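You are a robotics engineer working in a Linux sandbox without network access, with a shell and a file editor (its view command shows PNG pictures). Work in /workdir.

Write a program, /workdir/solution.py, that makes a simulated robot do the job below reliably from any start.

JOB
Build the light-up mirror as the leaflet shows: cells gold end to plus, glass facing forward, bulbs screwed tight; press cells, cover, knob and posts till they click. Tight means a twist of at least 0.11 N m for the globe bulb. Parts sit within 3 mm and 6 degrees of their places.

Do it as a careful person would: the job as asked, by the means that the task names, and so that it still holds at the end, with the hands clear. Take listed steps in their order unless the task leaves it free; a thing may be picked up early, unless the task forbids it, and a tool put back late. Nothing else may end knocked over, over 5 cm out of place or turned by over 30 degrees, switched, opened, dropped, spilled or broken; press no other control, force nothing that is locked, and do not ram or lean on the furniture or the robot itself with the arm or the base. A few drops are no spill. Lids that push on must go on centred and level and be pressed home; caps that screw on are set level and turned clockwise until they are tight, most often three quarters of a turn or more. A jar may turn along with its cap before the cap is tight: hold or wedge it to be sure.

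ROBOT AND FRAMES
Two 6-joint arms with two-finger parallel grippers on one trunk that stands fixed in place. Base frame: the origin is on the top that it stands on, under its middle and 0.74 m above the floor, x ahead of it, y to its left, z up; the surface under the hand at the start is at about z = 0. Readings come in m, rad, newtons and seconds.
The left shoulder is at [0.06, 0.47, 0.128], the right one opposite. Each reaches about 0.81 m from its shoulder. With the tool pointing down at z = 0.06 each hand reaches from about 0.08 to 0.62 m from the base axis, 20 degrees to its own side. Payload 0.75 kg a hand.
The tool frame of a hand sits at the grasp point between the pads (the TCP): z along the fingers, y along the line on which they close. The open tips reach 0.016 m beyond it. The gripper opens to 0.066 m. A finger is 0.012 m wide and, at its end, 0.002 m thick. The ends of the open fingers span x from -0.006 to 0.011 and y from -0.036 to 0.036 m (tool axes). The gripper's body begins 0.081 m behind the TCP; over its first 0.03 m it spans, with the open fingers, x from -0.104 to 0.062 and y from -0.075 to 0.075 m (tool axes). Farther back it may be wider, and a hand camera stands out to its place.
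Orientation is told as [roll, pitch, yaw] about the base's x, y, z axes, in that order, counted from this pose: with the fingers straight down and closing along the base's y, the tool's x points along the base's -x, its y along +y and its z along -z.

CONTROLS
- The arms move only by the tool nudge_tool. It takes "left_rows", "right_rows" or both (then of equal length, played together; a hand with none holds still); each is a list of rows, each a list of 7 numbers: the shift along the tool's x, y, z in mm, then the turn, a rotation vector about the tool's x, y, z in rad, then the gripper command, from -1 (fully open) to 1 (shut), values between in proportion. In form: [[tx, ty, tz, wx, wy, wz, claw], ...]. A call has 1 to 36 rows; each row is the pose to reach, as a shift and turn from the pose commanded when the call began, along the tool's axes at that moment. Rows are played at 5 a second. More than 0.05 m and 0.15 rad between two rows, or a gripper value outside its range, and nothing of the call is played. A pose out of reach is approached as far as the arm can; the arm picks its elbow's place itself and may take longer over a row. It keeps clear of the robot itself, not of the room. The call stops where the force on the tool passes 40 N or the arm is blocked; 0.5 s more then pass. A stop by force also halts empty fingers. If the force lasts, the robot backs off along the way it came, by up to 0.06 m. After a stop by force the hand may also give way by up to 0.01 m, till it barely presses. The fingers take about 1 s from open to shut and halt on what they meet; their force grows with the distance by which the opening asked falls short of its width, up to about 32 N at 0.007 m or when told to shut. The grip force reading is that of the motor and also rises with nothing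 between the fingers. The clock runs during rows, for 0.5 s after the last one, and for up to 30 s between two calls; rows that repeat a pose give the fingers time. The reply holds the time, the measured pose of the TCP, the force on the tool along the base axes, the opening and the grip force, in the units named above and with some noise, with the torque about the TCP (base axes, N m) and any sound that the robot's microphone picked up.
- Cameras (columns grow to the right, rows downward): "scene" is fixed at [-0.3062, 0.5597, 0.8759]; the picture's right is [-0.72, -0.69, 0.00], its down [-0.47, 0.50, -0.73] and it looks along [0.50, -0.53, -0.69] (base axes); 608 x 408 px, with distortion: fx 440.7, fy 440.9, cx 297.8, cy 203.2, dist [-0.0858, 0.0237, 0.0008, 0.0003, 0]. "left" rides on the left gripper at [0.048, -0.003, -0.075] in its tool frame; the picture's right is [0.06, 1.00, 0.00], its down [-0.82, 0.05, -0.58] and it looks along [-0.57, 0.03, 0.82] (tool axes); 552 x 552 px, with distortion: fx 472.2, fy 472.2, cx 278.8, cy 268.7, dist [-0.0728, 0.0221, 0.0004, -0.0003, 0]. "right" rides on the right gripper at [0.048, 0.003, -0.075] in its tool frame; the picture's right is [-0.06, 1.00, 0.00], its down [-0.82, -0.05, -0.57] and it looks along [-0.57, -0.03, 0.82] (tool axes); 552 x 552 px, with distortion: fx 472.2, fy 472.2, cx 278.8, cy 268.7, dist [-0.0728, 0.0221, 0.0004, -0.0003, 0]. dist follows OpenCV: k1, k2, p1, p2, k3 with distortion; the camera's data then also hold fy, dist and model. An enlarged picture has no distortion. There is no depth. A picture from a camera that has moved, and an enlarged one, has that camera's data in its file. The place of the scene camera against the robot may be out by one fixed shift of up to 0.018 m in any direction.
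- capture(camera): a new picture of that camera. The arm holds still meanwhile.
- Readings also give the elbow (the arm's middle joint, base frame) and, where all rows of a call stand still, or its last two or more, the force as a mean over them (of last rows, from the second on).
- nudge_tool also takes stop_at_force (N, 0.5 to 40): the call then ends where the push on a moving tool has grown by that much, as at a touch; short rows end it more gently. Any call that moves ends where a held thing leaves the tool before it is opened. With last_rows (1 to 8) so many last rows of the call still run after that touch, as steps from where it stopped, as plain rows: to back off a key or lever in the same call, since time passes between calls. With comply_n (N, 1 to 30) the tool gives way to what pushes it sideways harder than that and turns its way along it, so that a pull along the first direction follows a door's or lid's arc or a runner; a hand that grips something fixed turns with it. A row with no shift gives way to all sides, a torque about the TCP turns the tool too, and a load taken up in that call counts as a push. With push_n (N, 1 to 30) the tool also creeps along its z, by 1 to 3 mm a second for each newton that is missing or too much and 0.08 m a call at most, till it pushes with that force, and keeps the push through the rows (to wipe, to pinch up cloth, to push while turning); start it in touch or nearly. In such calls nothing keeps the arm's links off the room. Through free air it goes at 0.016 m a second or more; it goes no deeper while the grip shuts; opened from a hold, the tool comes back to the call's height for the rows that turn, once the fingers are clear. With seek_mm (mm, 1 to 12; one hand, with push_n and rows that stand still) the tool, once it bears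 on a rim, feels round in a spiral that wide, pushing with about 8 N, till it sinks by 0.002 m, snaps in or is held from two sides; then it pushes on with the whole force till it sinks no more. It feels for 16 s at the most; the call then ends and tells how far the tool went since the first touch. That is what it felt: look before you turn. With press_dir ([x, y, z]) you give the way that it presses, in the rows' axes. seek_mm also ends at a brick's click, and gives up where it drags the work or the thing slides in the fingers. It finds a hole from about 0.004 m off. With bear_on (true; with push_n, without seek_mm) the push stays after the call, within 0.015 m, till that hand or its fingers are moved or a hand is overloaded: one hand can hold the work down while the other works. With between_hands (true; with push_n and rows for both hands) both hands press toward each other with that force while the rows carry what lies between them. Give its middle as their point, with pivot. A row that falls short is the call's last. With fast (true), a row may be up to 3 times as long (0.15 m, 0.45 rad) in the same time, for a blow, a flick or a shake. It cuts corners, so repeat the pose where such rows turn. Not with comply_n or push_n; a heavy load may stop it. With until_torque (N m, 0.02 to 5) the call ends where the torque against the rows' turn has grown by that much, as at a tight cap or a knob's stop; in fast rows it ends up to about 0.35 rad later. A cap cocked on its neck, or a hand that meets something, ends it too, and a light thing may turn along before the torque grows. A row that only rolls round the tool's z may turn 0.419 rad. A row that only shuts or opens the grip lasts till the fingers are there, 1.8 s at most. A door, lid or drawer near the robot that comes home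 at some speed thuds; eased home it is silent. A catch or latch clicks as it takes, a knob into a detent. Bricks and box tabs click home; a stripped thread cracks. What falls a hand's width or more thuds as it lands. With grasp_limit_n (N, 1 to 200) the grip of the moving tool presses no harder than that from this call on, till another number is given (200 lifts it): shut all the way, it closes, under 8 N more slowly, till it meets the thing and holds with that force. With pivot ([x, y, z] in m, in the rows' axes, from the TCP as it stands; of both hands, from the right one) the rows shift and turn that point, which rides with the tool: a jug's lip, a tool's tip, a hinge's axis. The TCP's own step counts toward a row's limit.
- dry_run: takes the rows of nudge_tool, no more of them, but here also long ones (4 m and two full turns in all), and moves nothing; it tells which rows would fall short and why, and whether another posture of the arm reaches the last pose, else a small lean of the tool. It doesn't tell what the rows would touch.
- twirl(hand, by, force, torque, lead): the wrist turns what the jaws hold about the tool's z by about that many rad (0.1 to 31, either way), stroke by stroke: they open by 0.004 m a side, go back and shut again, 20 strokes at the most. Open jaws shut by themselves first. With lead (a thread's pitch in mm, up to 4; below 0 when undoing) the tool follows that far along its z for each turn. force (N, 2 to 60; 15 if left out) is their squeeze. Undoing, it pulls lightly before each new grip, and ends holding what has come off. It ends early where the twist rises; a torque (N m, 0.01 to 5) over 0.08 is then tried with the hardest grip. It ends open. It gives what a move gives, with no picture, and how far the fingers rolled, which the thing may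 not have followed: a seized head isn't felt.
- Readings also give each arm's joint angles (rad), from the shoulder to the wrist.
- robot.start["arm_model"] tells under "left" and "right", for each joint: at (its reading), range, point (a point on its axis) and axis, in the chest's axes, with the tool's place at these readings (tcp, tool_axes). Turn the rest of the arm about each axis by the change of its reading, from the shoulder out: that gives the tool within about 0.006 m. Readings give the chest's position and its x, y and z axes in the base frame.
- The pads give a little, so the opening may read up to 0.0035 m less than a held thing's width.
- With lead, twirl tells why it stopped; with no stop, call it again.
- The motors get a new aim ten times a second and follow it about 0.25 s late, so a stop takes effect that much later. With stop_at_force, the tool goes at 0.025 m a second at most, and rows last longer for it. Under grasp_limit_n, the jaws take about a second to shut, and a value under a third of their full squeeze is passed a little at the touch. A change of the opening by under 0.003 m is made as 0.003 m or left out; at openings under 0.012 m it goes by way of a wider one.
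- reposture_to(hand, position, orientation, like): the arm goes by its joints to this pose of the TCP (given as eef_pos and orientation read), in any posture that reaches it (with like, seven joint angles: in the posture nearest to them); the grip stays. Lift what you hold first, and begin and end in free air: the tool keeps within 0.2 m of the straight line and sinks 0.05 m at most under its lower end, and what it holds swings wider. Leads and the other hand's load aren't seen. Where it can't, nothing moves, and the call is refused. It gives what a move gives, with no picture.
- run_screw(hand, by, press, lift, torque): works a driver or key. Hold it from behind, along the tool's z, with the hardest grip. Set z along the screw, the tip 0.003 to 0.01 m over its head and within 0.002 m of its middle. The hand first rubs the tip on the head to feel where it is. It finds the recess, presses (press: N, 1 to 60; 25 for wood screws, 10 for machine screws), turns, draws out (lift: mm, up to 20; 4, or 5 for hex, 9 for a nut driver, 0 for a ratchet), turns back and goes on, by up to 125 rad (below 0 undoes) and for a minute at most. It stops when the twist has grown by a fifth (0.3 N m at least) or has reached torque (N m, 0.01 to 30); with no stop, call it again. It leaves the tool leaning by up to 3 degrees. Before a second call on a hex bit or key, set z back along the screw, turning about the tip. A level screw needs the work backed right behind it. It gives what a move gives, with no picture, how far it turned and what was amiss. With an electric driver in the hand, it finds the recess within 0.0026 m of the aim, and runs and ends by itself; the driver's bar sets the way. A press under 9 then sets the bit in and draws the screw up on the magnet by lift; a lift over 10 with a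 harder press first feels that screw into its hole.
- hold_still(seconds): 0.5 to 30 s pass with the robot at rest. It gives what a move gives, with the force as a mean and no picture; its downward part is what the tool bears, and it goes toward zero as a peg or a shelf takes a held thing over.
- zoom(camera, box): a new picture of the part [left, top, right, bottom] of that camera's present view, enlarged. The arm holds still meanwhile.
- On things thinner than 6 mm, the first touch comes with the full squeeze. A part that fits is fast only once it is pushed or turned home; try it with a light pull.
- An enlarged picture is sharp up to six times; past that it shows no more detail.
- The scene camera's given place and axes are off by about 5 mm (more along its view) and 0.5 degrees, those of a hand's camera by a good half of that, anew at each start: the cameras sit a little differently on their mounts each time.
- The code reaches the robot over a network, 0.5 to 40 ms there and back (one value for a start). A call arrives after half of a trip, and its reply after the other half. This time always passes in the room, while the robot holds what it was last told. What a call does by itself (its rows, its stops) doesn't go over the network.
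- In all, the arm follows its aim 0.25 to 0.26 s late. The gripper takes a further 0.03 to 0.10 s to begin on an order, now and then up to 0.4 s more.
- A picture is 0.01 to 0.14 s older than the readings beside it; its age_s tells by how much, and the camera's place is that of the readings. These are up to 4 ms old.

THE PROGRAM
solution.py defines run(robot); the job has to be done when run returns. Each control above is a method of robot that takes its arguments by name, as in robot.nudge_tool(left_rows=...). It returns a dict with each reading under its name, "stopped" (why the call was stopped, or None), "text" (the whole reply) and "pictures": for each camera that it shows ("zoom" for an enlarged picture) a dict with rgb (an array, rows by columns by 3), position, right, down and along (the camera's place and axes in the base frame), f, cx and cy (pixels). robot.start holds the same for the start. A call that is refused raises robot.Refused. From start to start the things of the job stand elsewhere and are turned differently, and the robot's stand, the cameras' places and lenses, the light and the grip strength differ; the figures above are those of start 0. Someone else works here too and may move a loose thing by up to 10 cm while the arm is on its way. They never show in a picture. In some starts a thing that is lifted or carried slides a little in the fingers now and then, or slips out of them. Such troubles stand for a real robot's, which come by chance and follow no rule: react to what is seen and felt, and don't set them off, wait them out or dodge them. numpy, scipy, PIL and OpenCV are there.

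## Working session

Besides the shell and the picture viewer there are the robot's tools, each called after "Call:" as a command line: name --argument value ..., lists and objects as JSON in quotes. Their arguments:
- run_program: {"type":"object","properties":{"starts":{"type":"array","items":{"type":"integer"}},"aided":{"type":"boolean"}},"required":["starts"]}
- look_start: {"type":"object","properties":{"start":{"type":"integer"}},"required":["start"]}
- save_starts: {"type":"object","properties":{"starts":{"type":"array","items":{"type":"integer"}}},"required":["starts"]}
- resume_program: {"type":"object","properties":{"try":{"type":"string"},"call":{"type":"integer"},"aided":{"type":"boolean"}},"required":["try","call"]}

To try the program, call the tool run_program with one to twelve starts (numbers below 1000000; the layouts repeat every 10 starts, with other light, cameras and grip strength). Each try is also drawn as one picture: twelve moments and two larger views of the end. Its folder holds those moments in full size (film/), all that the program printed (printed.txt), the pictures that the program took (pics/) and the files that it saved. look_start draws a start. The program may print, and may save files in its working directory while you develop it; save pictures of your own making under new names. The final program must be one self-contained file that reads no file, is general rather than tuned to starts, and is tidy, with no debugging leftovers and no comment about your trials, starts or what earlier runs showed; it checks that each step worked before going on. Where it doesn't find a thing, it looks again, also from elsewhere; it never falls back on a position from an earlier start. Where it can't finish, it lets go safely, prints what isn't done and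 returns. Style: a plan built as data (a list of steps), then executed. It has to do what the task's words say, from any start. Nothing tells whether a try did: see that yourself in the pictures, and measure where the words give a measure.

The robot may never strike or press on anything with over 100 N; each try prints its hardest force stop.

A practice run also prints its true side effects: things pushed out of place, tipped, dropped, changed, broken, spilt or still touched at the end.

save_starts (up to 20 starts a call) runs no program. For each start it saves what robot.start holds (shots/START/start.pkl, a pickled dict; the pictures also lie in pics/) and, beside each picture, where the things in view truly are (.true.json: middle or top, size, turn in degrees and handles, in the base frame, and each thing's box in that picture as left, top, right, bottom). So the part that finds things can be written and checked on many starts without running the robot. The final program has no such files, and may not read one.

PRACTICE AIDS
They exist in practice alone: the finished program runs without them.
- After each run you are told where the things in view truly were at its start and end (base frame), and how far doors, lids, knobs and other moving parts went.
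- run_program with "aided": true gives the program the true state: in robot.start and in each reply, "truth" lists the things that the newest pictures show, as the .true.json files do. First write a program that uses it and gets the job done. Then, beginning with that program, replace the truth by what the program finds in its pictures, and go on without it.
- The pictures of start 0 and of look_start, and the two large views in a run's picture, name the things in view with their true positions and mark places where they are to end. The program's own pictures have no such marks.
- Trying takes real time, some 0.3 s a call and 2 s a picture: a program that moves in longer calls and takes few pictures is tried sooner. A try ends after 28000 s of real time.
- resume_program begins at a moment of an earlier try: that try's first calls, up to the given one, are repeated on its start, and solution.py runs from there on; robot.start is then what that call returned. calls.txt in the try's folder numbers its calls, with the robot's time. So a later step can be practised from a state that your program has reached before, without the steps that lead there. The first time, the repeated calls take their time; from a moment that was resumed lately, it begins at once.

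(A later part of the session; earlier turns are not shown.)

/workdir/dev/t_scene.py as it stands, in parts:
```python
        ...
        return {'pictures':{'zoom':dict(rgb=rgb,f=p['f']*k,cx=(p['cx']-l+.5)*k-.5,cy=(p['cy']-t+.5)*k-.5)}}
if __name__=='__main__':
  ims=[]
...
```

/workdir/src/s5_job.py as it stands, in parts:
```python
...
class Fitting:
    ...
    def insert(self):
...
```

```bash
cd /workdir; cat src/s2_kit.py src/s3_arm.py
```

```text
# ---------------------------------------------------------------- the kit
# A part's frame has the axes of the finished mirror: x to its back, y to the left, z up.

def slab(shape, half_x, half_y, top, rounding, openings=()):
    """A plate with rounded corners and softened edges."""
    outline = []
    for k in (1, -1):
        x, y = half_x - rounding - 1, half_y - rounding - 1
        shape.rod((k * (half_x - 1), -y, top - 1), (k * (half_x - 1), y, top - 1), 1)
        shape.rod((-x, k * (half_y - 1), top - 1), (x, k * (half_y - 1), top - 1), 1)
        for j in (1, -1):
            centre = np.array([k * (half_x - rounding), j * (half_y - rounding), 0])
            outline += [centre + rounding * np.array([k * np.cos(a), j * np.sin(a), 0]) for a in np.arange(4) * 30 * DEG]
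    shape.rectangle((0, 0, 0.3), half_x - 0.2, half_y - 0.2, rounding + 1)
    shape.solids.append(Solid(outline + [p + Z * top for p in outline], openings))


def plinth_shape():
    s = Shape(2.0)
    bay, holes = (-25, 62, 34, 40), [(45, 100, 10.3, 12.3), (45, -100, 10.3, 12.3), (-30, -92, 3.3, 6.3)]
    slab(s, 70, 125, 30, 10, [(x, y, a + 1.5, b + 1.5) for x, y, a, b in [bay] + holes])
    for (x, y, a, b), wide, deep in [(bay, 1, 1)] + [(hole, 1.5, 2) for hole in holes]:
        s.rectangle((x, y, 30 - deep), a, b)
        s.rectangle((x, y, 30), a + wide, b + wide)
    for x in (-40.5, -9.5):
        for side in (0.75, -0.75):
            for k in (1, -1):
                s.line((x + side, 11 + k, 30), (x + side, 11 + 4 * k, 30))
                s.line((x + k, 11 + side, 30), (x + 4 * k, 11 + side, 30))
    s.rod((-30, -30, 32), (-30, -30, 40), 3)
    s.paint("pink", (-64, -45, -15, 20, 64), np.linspace(-116, 0, 6), 30.2)
    s.paint("pink", (-64, 22, 64), np.linspace(20, 116, 5), 30.2)
    return s


def tray_shape(half_x=135, half_y=90, top=22, rounding=5):
    s = Shape(2.5)
    slab(s, half_x, half_y, top, rounding)
    s.paint("wood", np.linspace(8 - half_x, half_x - 8, 10), np.linspace(5 - half_y, half_y - 5, 6), top + 0.2)
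    return s


def cell_shape(radius=9, minus=32.5, band=-12.5, plus=-31.2):
    s = Shape()
    s.cylinder((0, plus, 0), (0, minus, 0), radius)
    for y, inset in ((minus, 0.3), (band, 0), (plus, 0.3)):
        s.ring((0, y, 0), radius - inset, Y)
    for angle in np.arange(8) * 45 * DEG:
        x, z = 9.1 * np.cos(angle), 9.1 * np.sin(angle)
        s.paint("blue", x, np.linspace(-8, 28, 5), z)
        s.paint("gold", x, (-27, -22, -17), z)
    return s


def cover_shape(half_x=37, half_y=43, under=7, top=10, grip_x=6, grip_y=15, height=22):
    s = Shape()
    s.block((-half_x, -half_y, under), (half_x, half_y, top), 2)
    s.block((-grip_x, -grip_y, top), (grip_x, grip_y, height), 1.5)
    s.block((-33.7, -39.7, 0), (33.7, 39.7, under + 1), 2)
    s.paint("white", (-30, -18, 18, 30), (-35, -12, 12, 35), top + 0.2)
    return s


def knob_shape(radius=13, height=17, rim=12.5):
    s = Shape(1.2)
    s.cylinder((0, 0, 0), (0, 0, height), radius)
    s.ring((0, 0, 0.2), radius)
    s.ring((0, 0, height - 0.4), rim)
    s.paint("gold", (-7, 0, 7), (-7, 0, 7), height + 0.2)
    for angle in np.arange(12) * 30 * DEG:
        s.paint("gold", 13.1 * np.cos(angle), 13.1 * np.sin(angle), (5, 12))
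    return s


def post_shape(shoulder=143, peg=6, height=155, groove=3.5, mouth=6, chamfer=1.5, foot=0):
    s = Shape(1.8)
    s.solids.append(Solid(corners((-10, -12, 0), (10, 12, shoulder))))
    s.block((-peg, -peg, shoulder - 1), (peg, peg, height - chamfer))
    s.rectangle((0, 0, height), peg - chamfer, peg - chamfer)
    s.rectangle((0, 0, foot), 10, 12)
    for k in (1, -1):
        for x in (10, mouth):
            s.line((k * x, -11, shoulder), (k * x, 11, shoulder))
        for y in (12, -12):
            s.line((k * 10, y, 3), (k * 10, y, shoulder - 1))
            s.line((k * groove, y, 28), (k * groove, y, shoulder - 12))
            s.line((k * mouth, y, shoulder), (k * 10, y, shoulder))
    return s


def mirror_shape(half_x=3, half_y=92, height=119):
    s = Shape(2.0)
    s.block((-half_x, -half_y, 0), (half_x, half_y, height))
    return s


def rail_shape(top=30, pitch=60, outer=12, inner=8.5, rounding=5):
    s = Shape(2.0)
    slab(s, 16, 122, top, rounding)
    for y in pitch * np.array([-1.5, -0.5, 0.5, 1.5]):
        s.ring((0, y, top + 0.1), outer)
        s.ring((0, y, top + 0.1), inner)
    s.paint("pink", (-10, 10), (-113, -60, 0, 60, 113), top + 0.2)
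    s.paint("pink", (-16.1, 16.1), np.linspace(-105, 105, 8), 15)
    return s


def bulb_shape(centre=40.5, radius=16.5, stem=6.5, neck=20, foot=1):
    s = Shape(1.2)
    s.ball((0, 0, centre), radius)
    s.cylinder((0, 0, foot), (0, 0, neck), stem)
    s.ring((0, 0, foot), stem)
    s.paint("white", (-7, 0, 7), (-7, 0, 7), centre + radius)
    return s


def magnifier_shape(centre=70, radius=28, half=4, glass=25, stem_x=3, stem_y=6):
    s = Shape()
    s.cylinder((-half, 0, centre), (half, 0, centre), radius)
    for x in (half, -half):
        s.ring((x * 0.9, 0, centre), radius - 0.2, X)
    s.ring((-half, 0, centre), glass, X)
    s.block((-stem_x, -stem_y, 0), (stem_x, stem_y, centre - radius + 1))
    for angle in np.arange(16) * 22.5 * DEG:
        s.paint("gold", 0, 28.2 * np.cos(angle), centre + 28.2 * np.sin(angle))
    return s


def finger_shape(opening):
    """The edges of a hand's fingers that its own camera sees, in the tool frame."""
    s = Shape(0.8)
    for k in (1, -1):
        def point(x, y, z):
            return x, k * (opening / 2 + y), z
        s.line(point(7.7, 0, 14.8), point(-0.5, 0, 14.9))
        s.line(point(-2.2, 0.2, 13.1), point(-23.3, 6.0, -45))
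        s.line(point(8.3, 3.45, 13.3), point(14.0, 15.8, -15))
    return s


# ---------------------------------------------------------------- arms

JOINTS = [0, 1, 3, 4, 5, 6]
STIFFNESS = np.array([43, 265, 227, 10, 37, 10]) * 1000.0       # N mm per rad
SLACK = np.array([1.2, 1.2, 1.5, 4, 4, 4]) / 1000               # joint errors that change with the posture
OPEN = 66.0
FINGERS_DOWN = turned(Y, np.pi)
FINGER = [(x, y, 16) for x in (-2.5, 9.7) for y in (-0.8, 3.8)] + [(x, y, -15) for x in (-14, 17) for y in (0, 17)] \
    + [(x, y, z) for x in (-28, 31) for y in (2, 27) for z in (-48, -80)]
FINGER_BALLS = np.array([(3.5, 2, 11, 4.5), (3, 4, 3, 7), (2, 8, -12, 11), (-9, 12, -32, 13), (11, 12, -32, 13),
                         (-15, 14, -55, 15), (17, 14, -55, 15)])
HAND_BALLS = np.array([(x, y, -92, 17) for x in (-9, 9) for y in (-62, -37, -12, 12, 37, 62)]
                      + [(48, 0, -78, 15), (-78, 14, -122, 30), (-78, -14, -122, 30), (0, 0, -130, 36), (0, 0, -180, 40)])


def pointing(place, heading, lean=0.0):
    """A tool pose whose camera looks towards heading and whose fingers lean that way (degrees)."""
    return pose(place, Z * heading * DEG) @ turned(Y, -lean * DEG) @ FINGERS_DOWN


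def reading(reply, side):
    roll, pitch, yaw = reply[side + "_orientation"]
    place = np.array(reply[side + "_eef_pos"]) * 1000
    return pose(place, Z * yaw) @ turned(Y, pitch) @ turned(X, roll) @ FINGERS_DOWN


class Arm:
    """One arm. Poses are true poses of the tool, as far as they are known; joints are as the motors read."""

    def __init__(self, cell, side):
        start, belief = cell.robot.start, cell.belief
        model, chest = start["arm_model"][side], np.array(start["chest position"]) * 1000
        self.cell, self.side = cell, side
        self.home, self.limits = np.array(model["at"])[JOINTS], np.array(model["range"])[JOINTS]
        self.pivots = np.array(model["point"])[JOINTS] * 1000 + chest
        self.axes = np.array([unit(axis) for axis in np.array(model["axis"])[JOINTS]])
        self.twists = np.array([np.r_[np.c_[np.cross(np.eye(3), axis), np.cross(pivot, axis)], np.zeros((1, 4))]
                                for pivot, axis in zip(self.pivots, self.axes)])
        self.tool = frame(*model["tool_axes"], np.array(model["tcp"]) * 1000 + chest)
        self.base = Link(belief, np.eye(4), spread((3, 3, 2), (0.5, 0.5, 0.7)))
        self.offsets = Link(belief, np.eye(4), np.array([1, 1, 1, 3, 3, 3]) * DEG)
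        self.slack = Link(belief, np.eye(4), SLACK)
        self.camera = Camera(belief, side, start["pictures"][side], self, reading(start, side), spread(2, 0.4))
        self.joints = self.home
        self.read(start)
        self.aim, self.lag, self.command = self.joints, np.zeros(6), None
        self.drag = np.array([[-3, -26, -9, -3, -4, -3], [3, 0, 5, 3, 4, 3]]) / 1000
        self.opening, self.adrift = OPEN, True

    # kinematics

    def _chain(self, joints):
        """The tool's pose, and a point on and the axis of each joint."""
        angles = (joints - self.home)[:, None, None]
        steps = np.eye(4) + np.sin(angles) * self.twists + (1 - np.cos(angles)) * self.twists @ self.twists
        for k in range(1, 6):
            steps[k] = steps[k - 1] @ steps[k]
        pivots = (steps[:, :3, :3] @ self.pivots[:, :, None])[..., 0] + steps[:, :3, 3]
        return steps[5] @ self.tool, pivots, (steps[:, :3, :3] @ self.axes[:, :, None])[..., 0]

    def _invert(self, goal, joints):
        for _ in range(25):
            m, pivots, axes = self._chain(joints)
            miss = np.r_[goal[:3, 3] - m[:3, 3], rotation_vector(goal @ inverse(m))]
            if norm(miss[:3]) < 0.01 and norm(miss[3:]) < 5e-5:
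                return joints
            step = np.linalg.lstsq(np.c_[np.cross(axes, m[:3, 3] - pivots), axes].T, miss, rcond=None)[0]
            joints = joints + step * min(1, 0.4 / abs(step).max())
        return None

    def _true_chain(self, joints):
        base = pose(self.base.error[:3], self.base.error[3:])
        m, pivots, axes = self._chain(joints + self.offsets.error + self.slack.error)
        return base @ m, apply(base, pivots), axes @ base[:3, :3].T

    def locate(self):
        m, pivots, axes = self._true_chain(self.joints)
        jacobian = self.base.after(None)[1]
        jacobian[:, self.offsets.at] = jacobian[:, self.slack.at] = np.c_[np.cross(pivots, axes), axes].T
        return m, jacobian

    def pose_at(self, joints):
        return self._true_chain(joints)[0]

    @property
    def pose(self):
        return self.pose_at(self.joints)

    def solve(self, goal, near=None, margin=0.04):
        """The joints that truly put the tool at goal, or None."""
        error = self.offsets.error + self.slack.error
        if near is None:
            bearing = np.arctan2(*(goal[:2, 3] - self.pivots[0, :2])[::-1])
            sideways = pose(turn=-Z * bearing)[:3, :3] @ goal[:3, 1]
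            roll = np.arctan2(-sideways[0], sideways[1]) * -(self.axes[5] @ self.tool[:3, 2])
            near = np.array([bearing * self.axes[0, 2], 0, 1.8, 0, 1.3, roll])
        joints = self._invert(inverse(pose(self.base.error[:3], self.base.error[3:])) @ goal, near + error)
        return joints - error if joints is not None and self.allows(joints - error, margin) else None

    def allows(self, joints, margin):
        """Whether the joints are within their ranges, with wrist and elbow bent."""
        inside = (joints > self.limits[:, 0] + margin) & (joints < self.limits[:, 1] - margin)
        return inside.all() and joints[4] > 0.2 and joints[2] > 0.15

    # the room that it takes

    def balls(self, joints, opening=None):
        """Balls (centre, radius) that enclose the fingers, the rest of the hand and the arm."""
        m, pivots, _ = self._true_chain(joints)
        half = (self.width if opening is None else opening) / 2
        hand = np.vstack([(FINGER_BALLS + (0, half, 0, 0)) * (1, k, 1, 1) for k in (1, -1)] + [HAND_BALLS])
        limbs = [np.linspace(pivots[a], pivots[b], 6) for a, b in ((1, 2), (2, 4))]
        return np.vstack([np.c_[apply(m, hand[:, :3]), hand[:, 3]], np.c_[np.vstack(limbs), np.full(12, 42)]])

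    def bodies(self, camera):
        """What of this arm may stand in a camera's way, as poses with solids."""
        m = self.pose
        bodies = [(m @ pose(Y * k * self.width / 2), [solid]) for k, solid in zip((1, -1), FINGER_SOLIDS)]
        if camera is not self.camera:
            _, pivots, _ = self._true_chain(self.joints)
            limbs = [Solid(np.vstack([p + corners([-38] * 3, [38] * 3) for p in pivots[[a, b]]])) for a, b in ((1, 2), (2, 4))]
            bodies += [(m, HAND_SOLIDS), (np.eye(4), limbs)]
        return bodies

    # moving

    def read(self, reply):
        joints = np.array(reply[self.side + "_joint angles"])[JOINTS]
        finer = self._invert(reading(reply, self.side), joints)
        joints = finer if finer is not None and abs(finer - joints).max() < 0.02 else joints
        self.slack.fade(np.exp(-norm(joints - self.joints) / 0.7), SLACK)
        self.joints, self.width = joints, reply[self.side + "_width"] * 1000

    def synchronise(self):
        """Makes the commanded pose known, in free air."""
        m = self._chain(self.joints)[0]
        r = (m @ FINGERS_DOWN)[:3, :3]
        angles = [np.arctan2(r[2, 1], r[2, 2]), -np.arcsin(r[2, 0]), np.arctan2(r[1, 0], r[0, 0])]
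        self.aim, self.lag = self.joints, np.zeros(6)
        self.cell.call("reposture_to", hand=self.side, position=list(m[:3, 3] / 1000), orientation=angles,
                       like=list(np.insert(self.joints, 2, 0)))
        self.command, self.adrift = m, False

    def _drag(self, joints):
        """How far the command must lead each joint against friction, going down and going up."""
        pivots = self._chain(joints)[1]
        return self.drag * (1, norm((pivots[4] - pivots[1])[:2]) / 400, 1, 1, 1, 1)

    def play(self, path, push=None, at=None):
        """Plays one row for each set of joints, leading them by their friction. With push, the command leads
        them further, so that the hand bears down with those newtons on the point at."""
        commands, last = [], self.command
        for k, joints in enumerate(path):
            self.lag = np.clip(self.lag + 10 * (joints - self.aim), *self._drag(joints))
            self.aim, lead = joints, self.lag
            if push is not None:
                _, pivots, axes = self._true_chain(joints)
                lead = lead - push[k] * np.cross(axes, at - pivots)[:, 2] / STIFFNESS
            command = self._chain(np.clip(joints + lead, *(self.limits + (0.012, -0.012)).T))[0]
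            step = inverse(last) @ command
            count = int(max(norm(step[:3, 3]) / 48, norm(rotation_vector(step)) / 0.145)) + 1
            commands += [last @ pose(step[:3, 3] * i / count, rotation_vector(step) * i / count) for i in range(1, count + 1)]
            commands[-1] = last = command
        for first in range(0, len(commands), 36):
            steps = [inverse(self.command) @ command for command in commands[first:first + 36]]
            rows = [[*map(float, np.r_[s[:3, 3], rotation_vector(s)]), 1 - self.opening / 33] for s in steps]
            reply = self.cell.call("nudge_tool", **{self.side + "_rows": rows})
            self.command = commands[first + len(steps) - 1]
            if reply["stopped"] or "out of reach" in reply["text"]:
                self.command, self.aim, self.lag = self._chain(self.joints)[0], self.joints, np.zeros(6)
                self.adrift = True
                return False
        return True

    def grip(self, opening):
        self.opening = float(np.clip(opening, 0, OPEN))
        for _ in range(3):
            before = self.width
            self.cell.call("nudge_tool", **{self.side + "_rows": [[0, 0, 0, 0, 0, 0, 1 - self.opening / 33]] * 2})
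            if abs(self.width - self.opening) < 1.5 or abs(self.width - before) < 0.5:
                break

    def straight(self, goal, step=6.0):
        """The joints along a straight line from the present aim to goal."""
        start = self.pose_at(self.aim)
        way = inverse(start) @ goal
        count = int(max(norm(way[:3, 3]) / step, norm(rotation_vector(way)) * 150 / step)) + 1
        path = [self.aim]
        for share in np.arange(1, count + 1) / count:
            path.append(self.solve(start @ pose(way[:3, 3] * share, rotation_vector(way) * share), path[-1], 0.015))
            if path[-1] is None:
                raise NoWay(f"the {self.side} arm cannot reach")
        return path[1:]

    def slide(self, goal, step=6.0):
        path = self.straight(goal, step)
        return self.play(path + path[-1:])

    def settle(self, goal, sway=0.02):
        """Comes to rest at goal from a little above, with every joint turning the way it will on going down,
        and learns from the miss how the friction holds the joints back."""
        joints, above = self.solve(goal, self.aim, 0.02), self.solve(raised(goal, 10), self.aim, 0.0)
        if joints is None or above is None:
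            raise NoWay(f"the {self.side} arm cannot reach")
        back = 1.5 * (above - joints)
        back = np.where(back < -0.002, -1, 1) * np.maximum(abs(back), sway * np.array([0.8, 0.6, 0.8, 1, 1, 1]))
        if self.pose_at(joints + back)[2, 3] < goal[2, 3] + 6:
            back += above - joints
        start = np.clip(joints + back, *(self.limits + (0.012, -0.012)).T)
        path = list(np.linspace(self.aim, start, 4)[1:]) + list(np.linspace(start, joints, 8)) + [joints]
        if self.play(path):
            way = (back < 0).astype(int), np.arange(6)
            scale = self._drag(np.array(joints))[0] / self.drag[0]
            self.drag[way] += np.clip(0.7 * (joints - self.joints) / scale, -0.012, 0.012)
            self.drag[0] = np.minimum(self.drag[0], self.drag[1] - 0.001)

    def travel(self, goal):
        """Goes to goal through free air."""
        joints = self.solve(goal)
        if joints is None:
            raise NoWay(f"the {self.side} arm cannot reach")
        if self.adrift:
            self.synchronise()
        path, last = [], self.aim
        for stop in self.cell.route(self, joints):
            path += list(np.linspace(last, stop, int(self.span(last, stop) / 38) + 2)[1:])
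            last = stop
        path[-1:] = list(np.linspace(path[-2] if len(path) > 1 else self.aim, joints, 3)[1:])
        if not self.play(path + [joints]):
            raise Trouble(f"the {self.side} arm was stopped on its way")

    def span(self, a, b):
        """About how far the hand goes between two sets of joints."""
        reach = norm((self._chain((a + b) / 2)[0][:3, 3] - self.pivots[0])[:2])
        return norm((b - a) * (reach, reach, 350, 280, 280, 280))


FINGER_SOLIDS = [Solid(np.array(FINGER) * (1, k, 1)) for k in (1, -1)]
HAND_SOLIDS = [Solid(corners(*box)) for box in (((-24, -78, -106), (24, 78, -74)), ((20, -14, -100), (66, 14, -64)),
                                                ((-106, -34, -150), (-45, 34, -95)), ((-40, -40, -230), (40, 40, -100)))]
```

```bash
cd /workdir; cat src/s4_cell.py src/s5_job.py src/dbg.py src/only.py
```

```text
# ---------------------------------------------------------------- the work cell

WORK_AREA = np.array([200.0, 0, 25]), (140, 400)    # middle and half size of the table within reach
POLE = np.array([(0, 0, z, 52) for z in (0, 50)] + [(-0.4 * k, 0, 80 + k, 42) for k in range(0, 500, 40)])
AFAR = np.array([-300.0, 200, 500])                 # any eye from which to take points of an outline
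FLAT = spread((1, 1, 0), (0, 0, 0.4))               # how well a thing on the table stays put


class Cell:
    """The robot and the things round it."""

    def __init__(self, robot):
        self.robot, self.belief = robot, Belief()
        self.arms = [Arm(self, side) for side in ("left", "right")]
        self.scene = Camera(self.belief, "scene", robot.start["pictures"]["scene"], None, np.eye(4), spread(11, 0.5))
        self.vision = Vision(robot, self.belief)
        self.vision.arms, self.things = self.arms, self.vision.things
        self.heard, self.backdrop, self.chance = [], [], np.random.default_rng(0)

    def call(self, control, **arguments):
        reply = getattr(self.robot, control)(**arguments)
        for arm in self.arms:
            arm.read(reply)
        self.heard += [str(value) for key, value in reply.items() if "sound" in key or "heard" in key]
        return reply

    def add(self, name, shape, parent=None, place=np.eye(4), deviation=FLAT):
        self.things.append(Thing(self.belief, name, shape, parent, place, deviation))
        return self.things[-1]

    def other(self, arm):
        return self.arms[1 - self.arms.index(arm)]

    def contents(self, holder):
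        return [thing for thing in self.things if thing.parent is holder]

    # keeping clear

    def gauge(self, arm, ignore=(), opening=None, others=(), alone=False):
        """A function that tells, for joints of the arm, the least gap between it (with its load) and all else."""
        load = self.contents(arm)
        solids = [(t.pose, s) for t in self.things if t.known and t not in (*load, *ignore) for s in t.shape.solids]
        faces = [solid.faces @ inverse(place) for place, solid in solids + self.backdrop] + [np.array([[0, 0, 1, 0]])]
        firsts, faces = np.cumsum([0] + [len(f) for f in faces[:-1]]), np.vstack(faces)
        other = self.other(arm)
        postures = () if alone else (other.joints, *others)
        fixed = np.vstack([POLE] + [other.balls(joints) + (0, 0, 0, 10) for joints in postures])
        carried = [apply(inverse(arm.pose) @ t.pose, t.shape.outline(AFAR)[0][::9]) for t in load if t not in ignore]
        carried = np.vstack(carried + [np.zeros((0, 3))])

        def gap(joints):
            balls = arm.balls(joints, opening)
            if len(carried):
                balls = np.vstack([balls, np.c_[apply(arm.pose_at(joints), carried), np.zeros(len(carried))]])
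            centres, radii = balls[:, :3], balls[:, 3]
            to_solids = np.maximum.reduceat(centres @ faces[:, :3].T + faces[:, 3], firsts, axis=1).min(1)
            to_balls = (cdist(centres, fixed[:, :3]) - fixed[:, 3]).min(1)
            return (np.minimum(to_solids, to_balls) - radii).min()
        return gap

    def route(self, arm, goal):
        """Stops, in joints, of a way to goal that keeps clear of everything."""
        gap = self.gauge(arm)
        start = arm.aim
        least = [min(22, gap(end) - 1.5) for end in (start, goal)]

        def clear(a, b):
            count = int(arm.span(a, b) / 12) + 2
            for joints in self.chance.permutation(np.linspace(a, b, count)):
                room = gap(joints)
                if room < 22 and all(room < low + 0.15 * arm.span(end, joints) for end, low in zip((start, goal), least)):
                    return False
            return True

        def exits(end):
            """Joints, above and nearer to the shoulder, that can be reached straight from end."""
            m = arm.pose_at(end)
            inward = (arm.pivots[0] - m[:3, 3]) * (1, 1, 0)
            shifts = [Z * up + inward * share for up in (15, 45, 90, 140, 200) for share in (0, 0.12, 0.3)]
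            found = [arm.solve(pose(shift) @ m, end) for shift in shifts]
            return [end] + [joints for joints in found if joints is not None and clear(end, joints)]

        if clear(start, goal):
            return [goal]
        ups, downs = exits(start), exits(goal)
        ways = [[up, down] for up in ups for down in downs]
        for scatter in (0.1, 0.2, 0.3, 0.4, 0.5):
            for way in sorted(ways, key=lambda w: sum(map(arm.span, [start, *w], [*w, goal]))):
                if all(map(clear, way, way[1:])):
                    return [*way, goal]
            ways = []
            for _ in range(80):
                up, down = self.chance.choice(ups), self.chance.choice(downs)
                between = up + (down - up) * self.chance.uniform(0, 1, 6) + self.chance.normal(0, scatter, 6) * (1, 1, 1, 0, 1, 0)
                ways += [[up, between, down]] if arm.allows(between, 0.05) else []
        raise NoWay(f"the {arm.side} arm has no free way")

    def withdraw(self, arm):
        """Takes an arm to its own side, out of the other's way."""
        side = np.sign(arm.pivots[0, 1])
        rest = pointing(arm.pivots[0] * (1, 1, 0) + (230, -side * 90, 290), -side * 35)
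        if norm(arm.pose[:3, 3] - rest[:3, 3]) > 40:
            arm.travel(rest)

    # looking

    def view(self, arm, target, bearing, elevation, distance):
        """The tool pose from which the arm's camera sees target, looking towards bearing and down by elevation."""
        forward = pose(turn=Z * bearing * DEG)[:3, :3] @ (np.cos(elevation * DEG), 0, -np.sin(elevation * DEG))
        tool = pointing((0, 0, 0), bearing, 90 - elevation - 33)
        return pose(target - forward * distance - apply(tool, arm.camera.link.anchor[:3, 3])) @ tool

    def tour(self, arm, target, things, count, distances=(170, 215, 270), elevations=(20, 35, 50, 65), margin=22, others=()):
        """Takes the arm to well separated places from which it sees most of the things near target, and yields at each."""
        gap = self.gauge(arm, others=others)
        points = np.vstack([apply(t.pose, t.shape.outline(AFAR)[0]) for t in things])
        points = points[np.argsort(norm(points - target, axis=1))[:len(points) // 2:3]]
        bodies = [(t.pose, t.shape.solids) for t in self.things if t.known and t not in things]
        bodies += self.other(arm).bodies(arm.camera)
        outward = np.arctan2(*(target - arm.pivots[0])[1::-1]) / DEG
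        offers = []
        for bearing in outward + np.arange(-75, 76, 15):
            for elevation in elevations:
                for distance in distances:
                    tool = self.view(arm, target, bearing, elevation, distance)
                    joints = arm.solve(tool, margin=0.1)
                    room = 0 if joints is None or joints[4] < 0.35 else gap(joints)
                    if room < margin:
                        continue
                    eye = (tool @ arm.camera.link.anchor)[:3, 3]
                    merit = (0.05 + unhidden(eye, points, bodies).mean()) * (distances[0] / distance) ** 0.8
                    merit *= (1 - abs(elevation - elevations[1]) / 150) * min(1, room / 50) ** 0.4
                    offers.append((merit, unit(eye - target), tool))
                    break
        seen = []
        while offers and len(seen) < count:
            offers.sort(key=lambda offer: offer[0] * min([1.0] + [norm(offer[1] - direction) for direction in seen]))
            _, direction, tool = offers.pop()
            try:
                arm.travel(tool)
            except NoWay:
                continue
            seen.append(direction)
            yield

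    def calibrate(self, arm):
        """Finds how the hand's camera sits against the fingers."""
        fingers = Thing(self.belief, "fingers", None, arm, pose(), spread(0.05, 0.02))
        fingers.known = True
        for opening in (OPEN, 36):
            arm.grip(opening)
            fingers.shape = finger_shape(arm.width)
            self.vision.arms = []
            self.vision.fit(self.vision.snap(arm.camera), [fingers])
            self.vision.arms = self.arms
        arm.grip(OPEN)

    def survey(self, holders):
        """Finds the holders and what is in them from afar."""
        middle, reach = WORK_AREA
        picture = self.vision.snap(self.scene, middle, 700)
        for holder in holders:
            holder.hang(None, pose(middle * (1, 1, 0)), FLAT)
            group = [holder] + self.contents(holder)
            if not self.vision.acquire(picture, group, pose(middle), reach, np.arange(-36, 37, 4) * DEG, 5, FLAT * 30):
                print("not seen from afar:", holder.name)


# ---------------------------------------------------------------- the plan

@dataclass(frozen=True)
class Kind:
    """How a kind of part is held and fitted."""
    hold: tuple             # the point that lies between the pads
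    width: float            # how wide the part is there
    lift: float             # how far it must rise to leave its tray
    depth: float            # how far above its seat it first meets what takes it
    marks: tuple            # the points of it that must find their way in
    finish: str             # "click", "rest" or "screw"
    headings: tuple = (90, -90)
    leans: tuple = (0, 10, 20, 28)
    sways: tuple = (0,)     # turns of the grasp about the part's x
    turns: tuple = (0,)     # turns about z that leave the part the same
    room: float = 9.0       # how far each finger stands off it on the way in


ROUND = tuple(range(0, 360, 30))
KINDS = {
    "cell": Kind((0, 0, 3), 18, 25, 22, ((0, -32, 0), (0, 32, 0)), "click"),
    "cover": Kind((0, 0, 19), 12, 20, 7, ((0, -40, 0), (0, 40, 0)), "click", turns=(0, 180)),
    "knob": Kind((0, 0, 11), 26, 25, 11, ((0, 0, 0),), "click", ROUND, turns=ROUND),
    "post": Kind((0, 0, 128), 20, 35, 24, ((0, 0, 0),), "click", turns=(0, 180)),
    "mirror": Kind((0, 0, 105), 6, 35, 119, ((0, -92, 0), (0, 92, 0)), "rest", leans=(18, 25, 10)),
    "rail": Kind((0, 0, 19), 32, 20, 12, ((0, -100, 0), (0, 100, 0)), "rest", turns=(0, 180)),
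    "bulb": Kind((0, 0, 40.5), 33, 35, 14, ((0, 0, 0),), "screw", ROUND, turns=ROUND),
    "magnifier": Kind((0, 0, 70), 56, 35, 24, ((0, 0, 0),), "rest", (0, 180), (0, -15, 15, -25, 25), (0, -15, 15, -25, 25), room=5),
}


@dataclass(frozen=True)
class Step:
    part: str
    host: str
    seat: tuple             # where the part ends, in its host's frame


PLAN = [
    Step("cell", "plinth", (-9.5, 62, 17)),
    Step("cell", "plinth", (-40.5, 62, 17)),
    Step("cover", "plinth", (-25, 62, 23)),
    Step("knob", "plinth", (-30, -30, 31)),
    Step("post", "plinth", (45, -100, 6)),
    Step("post", "plinth", (45, 100, 6)),
    Step("mirror", "plinth", (45, 0, 30)),
    Step("rail", "plinth", (45, 0, 149)),
    Step("bulb", "rail", (0, 90, 16)),
    Step("bulb", "rail", (0, 30, 16)),
    Step("bulb", "rail", (0, -30, 16)),
    Step("bulb", "rail", (0, -90, 16)),
    Step("magnifier", "plinth", (-30, -92, 6)),
]


def lay_out(cell):
    """Puts the kit into the cell: the plinth, and the parts as they come in their two trays."""
    snug, lying = spread((0.6, 0.6, 0.15), (0.4, 0.4, 0.8)), spread((1, 1, 0.15), (0.2, 0.2, 1))
    plinth = cell.add("plinth", plinth_shape())
    small, large = cell.add("bulb tray", tray_shape()), cell.add("frame tray", tray_shape(half_y=88, top=24))
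    for y in (43, -43):
        cell.add("cell", cell_shape(), small, pose((-14, y, 31)), lying)
    cell.add("cover", cover_shape(), small, pose((-88, 35, 22)), lying)
    cell.add("knob", knob_shape(), small, pose((-88, -55, 22)), lying)
    for x in (45, 105):
        for y in (40, -40):
            cell.add("bulb", bulb_shape(), small, pose((x, y, 6)), snug)
    for x in (85, -85):
        cell.add("post", post_shape(), large, pose((x, 0, 6)), snug)
    cell.add("mirror", mirror_shape(), large, pose((0, 62, 6), Z * 90 * DEG), snug)
    cell.add("rail", rail_shape(), large, pose((0, -62, 24), Z * 90 * DEG), lying)
    cell.add("magnifier", magnifier_shape(), large, pose((0, 0, 6), Z * 90 * DEG), snug)
    return plinth, small, large


# ---------------------------------------------------------------- doing a step

def middle_of(thing):
    points = thing.shape.corners()
    return apply(thing.pose, (points.min(0) + points.max(0)) / 2)


class Fitting:
    """One part's way from its tray to its seat."""

    def __init__(self, cell, step, part, host):
        self.cell, self.vision, self.step, self.part, self.host = cell, cell.vision, step, part, host
        self.kind, self.seat = KINDS[step.part], pose(step.seat)
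        self.arm = self.grasp = None

    def choose_grasp(self):
        """Picks the arm, the grasp and the turn of the seat with which both ends of the way can be reached."""
        kind, cell = self.kind, self.cell
        opening = kind.width + 2 * kind.room
        arms = sorted(cell.arms, key=lambda arm: norm(arm.pivots[0] - self.part.pose[:3, 3]))
        for arm in arms:
            at_tray = cell.gauge(arm, [self.part], opening, alone=True)
            at_seat = cell.gauge(arm, [self.part, self.host], kind.width + 4, alone=True)

            def strain(tool, rise, gap):
                joints = [arm.solve(raised(tool, height), margin=0.08) for height in (0, rise)]
                if any(j is None for j in joints) or min(map(gap, joints)) < 0.5:
                    return np.inf
                return abs(joints[0][5]) + max(0, 10 - gap(joints[0])) / 5

            for lean, sway in product(kind.leans, kind.sways):
                offers = []
                for heading in kind.headings:
                    grasp = pose(kind.hold, X * sway * DEG) @ pointing((0, 0, 0), heading, lean) @ pose((0 if kind.finish == "screw" else -2.5, 0, -8))
                    fetch = strain(self.part.pose @ grasp, kind.lift + 10, at_tray)
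                    for turn in kind.turns if fetch < np.inf else ():
                        seat = pose(self.step.seat, Z * turn * DEG)
                        offers.append((fetch + strain(self.host.pose @ seat @ grasp, kind.depth + 35, at_seat), grasp, seat))
                cost, grasp, seat = min(offers, key=lambda offer: offer[0], default=(np.inf, None, None))
                if cost < np.inf:
                    self.arm, self.grasp, self.seat = arm, grasp, seat
                    print("grasp", arm.side, f"{lean}/{sway}", show(grasp), show(seat))
                    return
        raise Trouble("no grasp is within reach")

    def fetch(self):
        kind, part, vision = self.kind, self.part, self.vision
        self.choose_grasp()
        arm = self.arm
        self.cell.withdraw(self.cell.other(arm))

        def above(height):
            return raised(part.pose @ self.grasp, height)
        top = part.shape.corners()[:, 2].max() - kind.hold[2] + 8
        arm.grip(OPEN)
        arm.travel(above(top + 40))
        vision.look(arm.camera)
        arm.grip(kind.width + 2 * kind.room)
        for _ in range(4):
            arm.settle(above(top + 6))
            vision.look(arm.camera, middle_of(part), 150)
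            miss = arm.pose[:3, 3] - above(top + 6)[:3, 3]
            print("fetch miss", miss)
            if norm(miss[:2]) < 1.2 and abs(miss[2]) < 2.5:
                break
        arm.slide(raised(arm.pose_at(arm.aim), above(0)[2, 3] - arm.pose[2, 3]), 4)
        vision.look(arm.camera, middle_of(part), 150)
        print("at grasp", show(inverse(above(0)) @ arm.pose))
        arm.grip(0)
        print("width", arm.width, show(inverse(above(0)) @ arm.pose))
        if abs(arm.width - kind.width + 1.5) > 3.5:
            raise Trouble("the fingers missed it")
        part.hang(arm, part.pose, spread(1.5, 2))
        arm.slide(raised(arm.pose_at(arm.aim), kind.lift))
        vision.look(arm.camera)
        print("held", arm.width, show(inverse(part.pose) @ arm.pose @ inverse(self.grasp)))

    def above_seat(self, height):
        """The tool pose that holds the part that high above its seat."""
        return raised(self.host.pose @ self.seat, height) @ inverse(self.part.pose) @ self.arm.pose

    def misses(self):
        """Where the part's marks are, from their seats, and by how much it leans."""
        off = inverse(self.host.pose @ self.seat) @ self.part.pose
        return apply(off, self.kind.marks) - self.kind.marks, norm(rotation_vector(off)[:2])

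    def watch(self, camera):
        entry = raised(self.host.pose @ self.seat, self.kind.depth + 10)
        self.vision.look(camera, entry[:3, 3], 200 + norm(self.kind.marks[0]))
        for mark in self.kind.marks:
            self.vision.look(camera, apply(entry, mark), 90)

    def insert(self):
        kind, arm, cell = self.kind, self.arm, self.cell
        watcher = cell.other(arm)
        arm.travel(self.above_seat(kind.depth + 30))
        arm.settle(self.above_seat(kind.depth + 14))
        self.part.link.loosen(spread(1, 1.5))
        self.vision.look(arm.camera)
        target = apply(self.host.pose @ self.seat, Z * (kind.depth + 10))
        others = [arm.solve(self.above_seat(height)) for height in (0, kind.depth + 30)]
        for _ in cell.tour(watcher, target, [self.part], 2, others=others):
            self.watch(watcher.camera)
            print("held", arm.width, show(inverse(self.part.pose) @ arm.pose @ inverse(self.grasp)))
        for _ in range(8):
            arm.settle(self.above_seat(kind.depth + 4))
            self.watch(watcher.camera)
            misses, lean = self.misses()
            print("hover", misses.ravel(), lean / DEG)
            if abs(misses[:, :2]).max() > 0.7 or lean > 1.2 * DEG:
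                continue
            self.lower(max(kind.depth - 7, 0))
            self.watch(watcher.camera)
            misses, lean = self.misses()
            print("entry", misses.ravel(), lean / DEG)
            if misses[:, 2].max() < kind.depth - 3:
                break
            arm.slide(raised(arm.pose_at(arm.aim), 20))
        else:
            raise Trouble("it would not go in")
        self.lower(0)
        for force in (0, 6, 12, 18, 24, 30) if kind.finish == "click" else (0, 5):
            cell.heard.clear()
            arm.play([arm.aim] * 5, [max(0, force - 4), max(0, force - 2)] + [force] * 3, self.part.pose[:3, 3])
            misses, lean = self.misses()
            print("press", force, misses.ravel(), round(lean / DEG, 1), cell.heard, DBG['reply'][arm.side + "_ft_force"])
            if cell.heard:
                break
        arm.play([arm.aim] * 3, [force / 2, 0, 0], self.part.pose[:3, 3])
        self.part.link.loosen(spread(1.5, 1.5))
        self.watch(watcher.camera)
        print("pressed", *self.misses())
        self.part.hang(self.host, self.part.pose, spread(1, 1))
        arm.grip(kind.width + 8)
        arm.slide(raised(arm.pose_at(arm.aim), 45))
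        arm.grip(OPEN)
        self.vision.look(arm.camera)
        self.watch(watcher.camera)
        print("left", *self.misses())

    def lower(self, height):
        """Goes straight down till the part should be that high above its seat."""
        drop = self.misses()[0][:, 2].mean() - height
        self.arm.slide(raised(self.arm.pose_at(self.arm.aim), -drop), 3 if drop < 30 else 5)


def get_bearings(cell, holders):
    """Finds the holders, and lets each hand learn its errors by seeing them from several sides."""
    plinth = holders[0]
    cell.survey(holders)
    size = np.array([-1, 1])
    cell.backdrop = [(plinth.pose, Solid([(x, y, z) for x, z in ((160, 0), (400, 0), (400, 275), (285, 275)) for y in 220 * size]))]
    for arm in cell.arms:
        cell.calibrate(arm)
    for arm in cell.arms:
        tray = min(holders[1:], key=lambda t: norm(t.pose[:3, 3] - arm.pivots[0]))
        for holder, count, distances in ((plinth, 1, (330, 290)), (plinth, 3, (230, 280)), (tray, 2, (310, 360))):
            target = apply(holder.pose, Z * 30)
            for _ in cell.tour(arm, target, [holder], count, distances, (45, 60, 75), 45):
                picture = cell.vision.snap(arm.camera)
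                if count == 1 or not cell.vision.fit(picture)[holder].good:
                    cell.vision.acquire(picture, [holder] + cell.contents(holder), holder.pose, 70, np.arange(-12, 13, 3) * DEG, 3)
        print(arm.side, arm.offsets.error / DEG, arm.base.error, arm.camera.link.error * (1, 1, 1, 57, 57, 57))
        cell.withdraw(arm)


def run(robot):
    cell = Cell(robot)
    holders = lay_out(cell)
    get_bearings(cell, holders)
    print([show(h.pose) for h in holders])
    waiting = list(cell.things)
    for k, step in enumerate(PLAN):
        if k not in only(robot):
            continue
        DBG['tag'] = f"{k}{step.part}"
        print("==", k, step.part, DBG['reply']['clock'])
        part = next(t for t in waiting if t.name == step.part)
        waiting.remove(part)
        job = Fitting(cell, step, part, next(t for t in cell.things if t.name == step.host))
        job.fetch()
        job.insert()


import pickle, time, os
np.set_printoptions(precision=2, suppress=True, linewidth=170)
DBG = dict(n=0, tag='', log=[], keep=True, dir='.')
def overlay(vision, picture, sights=None):
    im = picture.rgb[..., ::-1].copy()
    for t in ([t for t in vision.things if t.known] + [t for t in (sights or {}) if t not in vision.things]):
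        m = vision._visible(picture, t, t.pose)[0]
        if m.sum() < 2: continue
        px = vision._trace(picture, t, t.pose, m)[1].round().astype(int)
        im[px[:, 1], px[:, 0]] = (0, 255, 0) if sights is None or sights[t].good else (0, 0, 255)
    return im if picture.camera.name == 'scene' else im[::-1, ::-1].copy()
def said(sights): return ' '.join(f'{t.name[:6]}:{s.length:.0f}/{s.edges:.2f}/{s.colour:.2f}' + ('' if s.good else '!') for t, s in sights.items() if s.length > 0)
def record(vision, picture, sights, what=''):
    DBG['n'] += 1; n = DBG['n']
    ok, jpg = cv2.imencode('.jpg', overlay(vision, picture, sights), [1, 90])
    cam = picture.camera
    DBG['log'].append(dict(n=n, tag=DBG['tag'], what=what, cam=cam.name, over=jpg, raw=cv2.imencode('.png', picture.rgb)[1] if DBG['keep'] else None,
        f=picture.focal, c=picture.centre, pose=cam.pose, text=said(sights or {}),
        things=[(t.name, t.pose, sights[t].good if sights else None, getattr(t.parent, 'name', getattr(t.parent, 'side', None))) for t in vision.things if t.known],
        arms=[(a.pose, a.width, a.joints) for a in vision.arms]))
    print(f'  #{n} {cam.name[0]} {what}', said(sights or {}))
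_fit, _acq = Vision.fit, Vision.acquire
def fit_(self, picture, things=None, start=None, widest=14):
    s = _fit(self, picture, things, start, widest)
    if not DBG.get('in'): record(self, picture, s)
    return s
def acq_(self, picture, things, *a, **k):
    DBG['in'] = True; t = time.time()
    r = _acq(self, picture, things, *a, **k); DBG['in'] = False
    record(self, picture, defaultdict(Sight, {t: self.judge(picture, t) for t in things if t.known}), f'acquire {things[0].name} {r} {time.time()-t:.0f}s')
    return r
Vision.fit, Vision.acquire = fit_, acq_
def show(m): return np.r_[m[:3, 3], rotation_vector(m) / DEG].round(1)
TXT = []
def dump():
    pickle.dump(DBG['log'], open(DBG['dir'] + '/log.pkl', 'wb')); open(DBG['dir'] + '/dbg.txt', 'w').write('\n'.join(TXT) + '\n')
_call = Cell.call
def call_(self, control, **k):
    r = _call(self, control, **k); DBG['reply'] = r
    odd = {a: b for a, b in r.items() if not any(w in a for w in ('eef', 'orient', 'force', 'torque', 'width', 'joint', 'elbow', 'chest', 'clock', 'text', 'pictures', 'truth', 'arm_model', 'allow')) and b}
    if odd: print('   !', control, odd)
    return r
Cell.call = call_
_print = print
def print(*a):
    s = ' '.join(str(np.round(x, 2)) if isinstance(x, float) else str(x) for x in a); TXT.append(s.replace('array', ''))
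    if DBG.get('echo'): _print(TXT[-1])
_run = run
def run(robot):
    import traceback
    t = time.time()
    try: _run(robot)
    except Exception as e: TXT.append(traceback.format_exc()); _print('EXC', DBG['tag'], repr(e))
    _print('real', int(time.time() - t), 'pics', DBG['n']); dump()
def only(robot):
    return (0,1,2,3) if robot.start['pictures']['scene']['position'][1] > 0 else (4,5,6,7)
```

```bash
cd /workdir; cat runs/011_start2/dbg.txt | cut -c1-200 | tail -n +14
```

```text
left [-0.17 -0.03  0.35 -0.15  1.46  1.31] [-0.01  0.3   1.02 -0.    0.    0.  ] [ 1.1   3.41 -3.36 -0.23  0.13 -0.1 ]
  #14 r acquire plinth True 1s plinth:2182/0.80/0.76
  #15 r  plinth:2564/0.86/0.92 frame :387/0.67/1.00 rail:396/0.74/1.00
  #16 r  plinth:2733/0.87/1.00
  #17 r  plinth:2659/0.88/0.98 frame :482/0.86/1.00 post:444/1.00/1.00 post:540/0.98/1.00 rail:1375/0.71/1.00 magnif:570/0.85/0.84
  #18 r  bulb t:1416/1.00/1.00 cell:298/0.76/0.93 cell:294/0.86/0.90 cover:1044/0.97/1.00 knob:88/0.79/0.97 bulb:127/0.94/0.88 bulb:126/0.94/0.90 bulb:124/0.87/1.00 bulb:122/0.85/1.00
  #19 r  plinth:1059/0.83/1.00 bulb t:1093/0.99/0.88 frame :72/1.00/1.00 cell:268/0.86/0.78 cell:305/0.82/0.87 cover:777/0.78/1.00 knob:82/0.99/0.80 bulb:135/0.90/0.98 bulb:152/1.00/1.00 bulb:41/1.00/
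right [-0.46 -0.11 -0.78  2.92  2.1  -4.27] [ 0.45 -0.55 -0.78  0.    0.01 -0.  ] [-2.26  3.79  1.42 -0.16 -0.02 -0.07]
[([169.7,   3.5,   0. ,  -0. ,  -0. ,   0.2]), ([ 174. , -268.3,    0. ,   -0. ,   -0. ,   -0.2]), ([170.3, 255.5,   0. ,  -0. ,   0. ,  -5.8])]
== 4 post 101.4
grasp left 20/0 [ -0.    0.4 136.4 116.4 116.4 -20.5] [  45. -100.    6.    0.    0.    0.]
  #20 l  plinth:1716/0.88/1.00 bulb t:619/0.98/1.00 frame :85/1.00/1.00 cell:125/0.93/0.51 cell:97/0.79/0.44 cover:391/0.84/1.00 knob:43/0.98/0.88 bulb:75/0.81/0.75 bulb:52/0.88/1.00 bulb:76/0.83/0.79
  #21 l  plinth:1319/0.87/1.00 bulb t:438/0.96/1.00 frame :137/1.00/1.00 cell:147/0.97/0.53 cell:112/0.90/0.42 cover:279/0.77/1.00 knob:52/0.99/0.88 bulb:92/0.76/0.86 bulb:59/0.89/1.00 bulb:92/0.82/0.
fetch miss [-1.04  1.68 -2.2 ]
  #22 l  plinth:1307/0.86/1.00 bulb t:440/0.98/1.00 frame :130/1.00/1.00 cell:146/0.96/0.53 cell:111/0.88/0.43 cover:280/0.76/1.00 knob:51/0.99/0.86 bulb:91/0.77/0.86 bulb:58/0.87/1.00 bulb:92/0.87/0.
fetch miss [-0.33  0.75 -1.02]
  #23 l  plinth:557/0.85/0.95 bulb t:378/0.99/0.99 frame :160/1.00/1.00 cell:127/0.98/0.34! cell:95/0.95/0.31! cover:220/0.77/0.98 knob:46/0.99/0.89 bulb:82/0.79/0.99 bulb:48/0.86/1.00 bulb:83/0.83/0.
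at grasp [ 0.9  1.  -1.5  0.2  0.1 -0.5]
width 19.0 [ 0.8  0.7 -1.1  0.2  0.1 -0.5]
  #24 l  plinth:331/0.87/1.00 bulb t:222/0.98/1.00 frame :123/1.00/1.00 cell:103/0.96/0.49 cell:96/0.85/0.38! bulb:79/0.80/0.95 bulb:50/0.84/1.00 bulb:70/0.80/0.80 bulb:50/0.85/1.00 post:1168/0.82/1.0
held 19.0 [-0.4  2.   0.9  0.3  0.2  0.6]
  #25 l  plinth:68/0.87/1.00 bulb t:720/0.95/1.00 cell:117/0.91/0.54 cover:359/0.53/1.00 post:1170/0.83/1.00
  #26 r  plinth:1347/1.00/1.00 bulb t:318/1.00/1.00 post:1205/0.98/1.00
  #27 r  plinth:1447/0.81/1.00 post:1016/0.95/1.00
held 19.0 [-0.2  1.4  0.9 -0.   0.1  0.5]
  #28 r  plinth:2163/0.81/0.97 bulb t:277/0.94/1.00 frame :415/0.72/0.99 bulb:220/0.97/1.00 bulb:285/1.00/0.97 post:1180/0.97/1.00 mirror:621/0.99/1.00 rail:999/0.75/0.95 magnif:502/0.84/0.50
  #29 r  plinth:2972/0.85/0.96 frame :317/0.83/1.00 post:1003/0.94/1.00 rail:242/0.98/1.00
held 19.0 [-0.2  1.4  0.8  0.   0.1  0.3]
  #30 r  plinth:2038/0.82/0.95 bulb t:276/0.97/1.00 frame :437/0.55/0.92 bulb:207/1.00/1.00 bulb:284/1.00/0.97 post:1387/0.99/1.00 post:109/1.00/1.00 mirror:715/0.86/1.00 rail:1014/0.84/0.98 magnif:49
  #31 r  plinth:2742/0.87/0.92 frame :318/0.91/0.77 post:1445/1.00/1.00 rail:244/1.00/1.00
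hover [-1.53  1.05 25.79] 0.39
  #32 r  plinth:2061/0.81/0.96 bulb t:275/0.97/1.00 frame :441/0.65/0.97 bulb:207/0.97/1.00 bulb:285/1.00/0.97 post:1341/0.99/1.00 post:109/1.00/1.00 mirror:715/0.87/1.00 rail:1013/0.83/0.98 magnif:49
  #33 r  plinth:2810/0.84/0.96 frame :308/0.90/0.98 post:1337/0.98/1.00 rail:233/0.98/1.00
hover [-0.45  1.39 28.72] 0.1
  #34 r  plinth:2039/0.82/0.95 bulb t:268/0.97/1.00 frame :434/0.57/0.99 bulb:207/1.00/1.00 bulb:285/1.00/0.98 post:1378/0.91/1.00 post:109/1.00/1.00 mirror:714/0.88/1.00 rail:1019/0.86/0.98 magnif:49
  #35 r  plinth:2744/0.86/0.92 frame :309/0.86/1.00 post:1430/0.79/1.00 rail:238/1.00/1.00
hover [-1.02  0.69 26.77] 0.43
  #36 r  plinth:2028/0.83/0.97 bulb t:267/0.97/1.00 frame :430/0.57/0.99 bulb:194/0.98/1.00 bulb:285/1.00/0.98 post:1393/0.91/1.00 post:109/1.00/1.00 mirror:712/0.89/1.00 rail:1017/0.83/0.94 magnif:49
  #37 r  plinth:2717/0.87/0.95 frame :309/0.86/1.00 post:1447/1.00/1.00 rail:238/0.98/1.00
hover [-0.45 -0.34 26.34] 0.08
  #38 r  plinth:2007/0.82/0.97 bulb t:267/0.97/1.00 frame :432/0.56/0.98 bulb:194/0.94/1.00 bulb:277/1.00/0.98 post:1429/1.00/1.00 post:109/1.00/1.00 mirror:712/0.92/1.00 rail:1018/0.85/0.91 magnif:49
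  #39 r  plinth:2703/0.85/0.95 frame :298/0.90/1.00 post:1507/0.99/1.00 rail:210/1.00/1.00
entry [-1.37 -0.3  23.44] 0.35
  #40 r  plinth:2024/0.82/0.97 bulb t:267/0.97/1.00 frame :431/0.57/0.98 bulb:201/1.00/1.00 bulb:285/1.00/0.99 post:1364/0.99/1.00 mirror:712/0.90/1.00 rail:991/0.85/0.92 magnif:497/0.82/0.49
  #41 r  plinth:2739/0.85/0.96 frame :303/0.88/1.00 post:1385/1.00/1.00 rail:193/1.00/1.00
hover [ 1.6   1.59 27.27] 0.39
  #42 r  plinth:2064/0.82/0.97 bulb t:267/0.97/1.00 frame :427/0.63/0.98 bulb:201/0.97/1.00 bulb:285/1.00/0.99 post:1349/1.00/1.00 post:109/1.00/1.00 mirror:712/0.91/1.00 rail:1016/0.79/0.92 magnif:49
  #43 r  plinth:2831/0.85/0.95 frame :298/0.92/1.00 post:1350/0.99/1.00 rail:210/1.00/1.00
hover [-0.93 -0.58 29.31] 0.19
  #44 r  plinth:2036/0.81/0.97 bulb t:268/0.97/1.00 frame :432/0.59/0.98 bulb:201/0.98/1.00 bulb:285/1.00/0.99 post:1352/1.00/1.00 mirror:712/0.94/1.00 rail:1002/0.83/0.99 magnif:497/0.86/0.44
  #45 r  plinth:2770/0.86/0.96 frame :297/0.92/1.00 post:1352/1.00/1.00 rail:204/1.00/1.00
hover [ 1.45 -0.35 28.93] 0.14
  #46 r  plinth:2033/0.81/0.95 bulb t:275/0.94/1.00 frame :429/0.63/0.97 bulb:201/0.94/1.00 bulb:285/1.00/0.99 post:1371/0.91/1.00 post:109/1.00/1.00 mirror:711/1.00/1.00 rail:1016/0.81/0.99 magnif:49
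  #47 r  plinth:2742/0.83/0.91 frame :299/0.82/1.00 post:1396/0.99/1.00 rail:219/1.00/1.00
hover [-0.72  1.08 27.09] 0.21
Traceback (most recent call last):
  File "solution.py", line 1444, in run
    try: _run(robot)
         ~~~~^^^^^^^
  File "solution.py", line 1390, in run
    job.insert()
    ~~~~~~~~~~^^
  File "solution.py", line 1328, in insert
    raise Trouble("it would not go in")
<run_path>.Trouble: it would not go in
```

```bash
cd /workdir; cat dev/mont.py; cat > dev/see.py <<'E'
import sys, pickle, cv2, numpy as np
sys.path.insert(0,'/workdir/dev')
from mont import mont
def load(run):
    import glob
    d=glob.glob(f'/workdir/runs/{run}*')[0] if '/' not in run else run
    return {e['n']:e for e in pickle.load(open(d+'/log.pkl','rb'))}
def img(e,raw=False):
    if raw:
        im=cv2.imdecode(e['raw'],1)[...,::-1]
        return im.copy() if e['cam']=='scene' else im[::-1,::-1].copy()
    return cv2.imdecode(e['over'],1)
if __name__=='__main__':
    L=load(sys.argv[1]); ims=[];labs=[]
    cols=int(sys.argv[2]); size=int(sys.argv[3])
    for a in sys.argv[4:]:
        raw=a.endswith('r'); n=int(a.rstrip('r'))
        im=img(L[n],raw); h,w=im.shape[:2]; s=size/max(h,w)
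        im=cv2.resize(im,None,fx=s,fy=s,interpolation=cv2.INTER_AREA if s<1 else cv2.INTER_CUBIC)
        o=np.zeros((size,size,3),np.uint8); o[:im.shape[0],:im.shape[1]]=im[:size,:size]
        cv2.putText(o,a,(4,16),0,0.55,(0,255,255),2); ims.append(o)
    while len(ims)%cols: ims.append(np.zeros_like(ims[0]))
    cv2.imwrite('/workdir/m1.png',np.vstack([np.hstack(ims[i:i+cols]) for i in range(0,len(ims),cols)]))
E
python dev/see.py 011_start2 2 640 37 37r 39 39r
```

```text
import cv2,numpy as np
def mont(ims,cols,out,size=None,labels=None):
    if size: ims=[cv2.resize(i,size,interpolation=cv2.INTER_AREA) for i in ims]
    ims=[i.copy() for i in ims]
    if labels:
        for i,l in zip(ims,labels): cv2.putText(i,str(l),(4,16),0,0.5,(0,255,255),1,cv2.LINE_AA)
    while len(ims)%cols: ims.append(np.zeros_like(ims[0]))
    cv2.imwrite(out,np.vstack([np.hstack(ims[i:i+cols]) for i in range(0,len(ims),cols)]))
```

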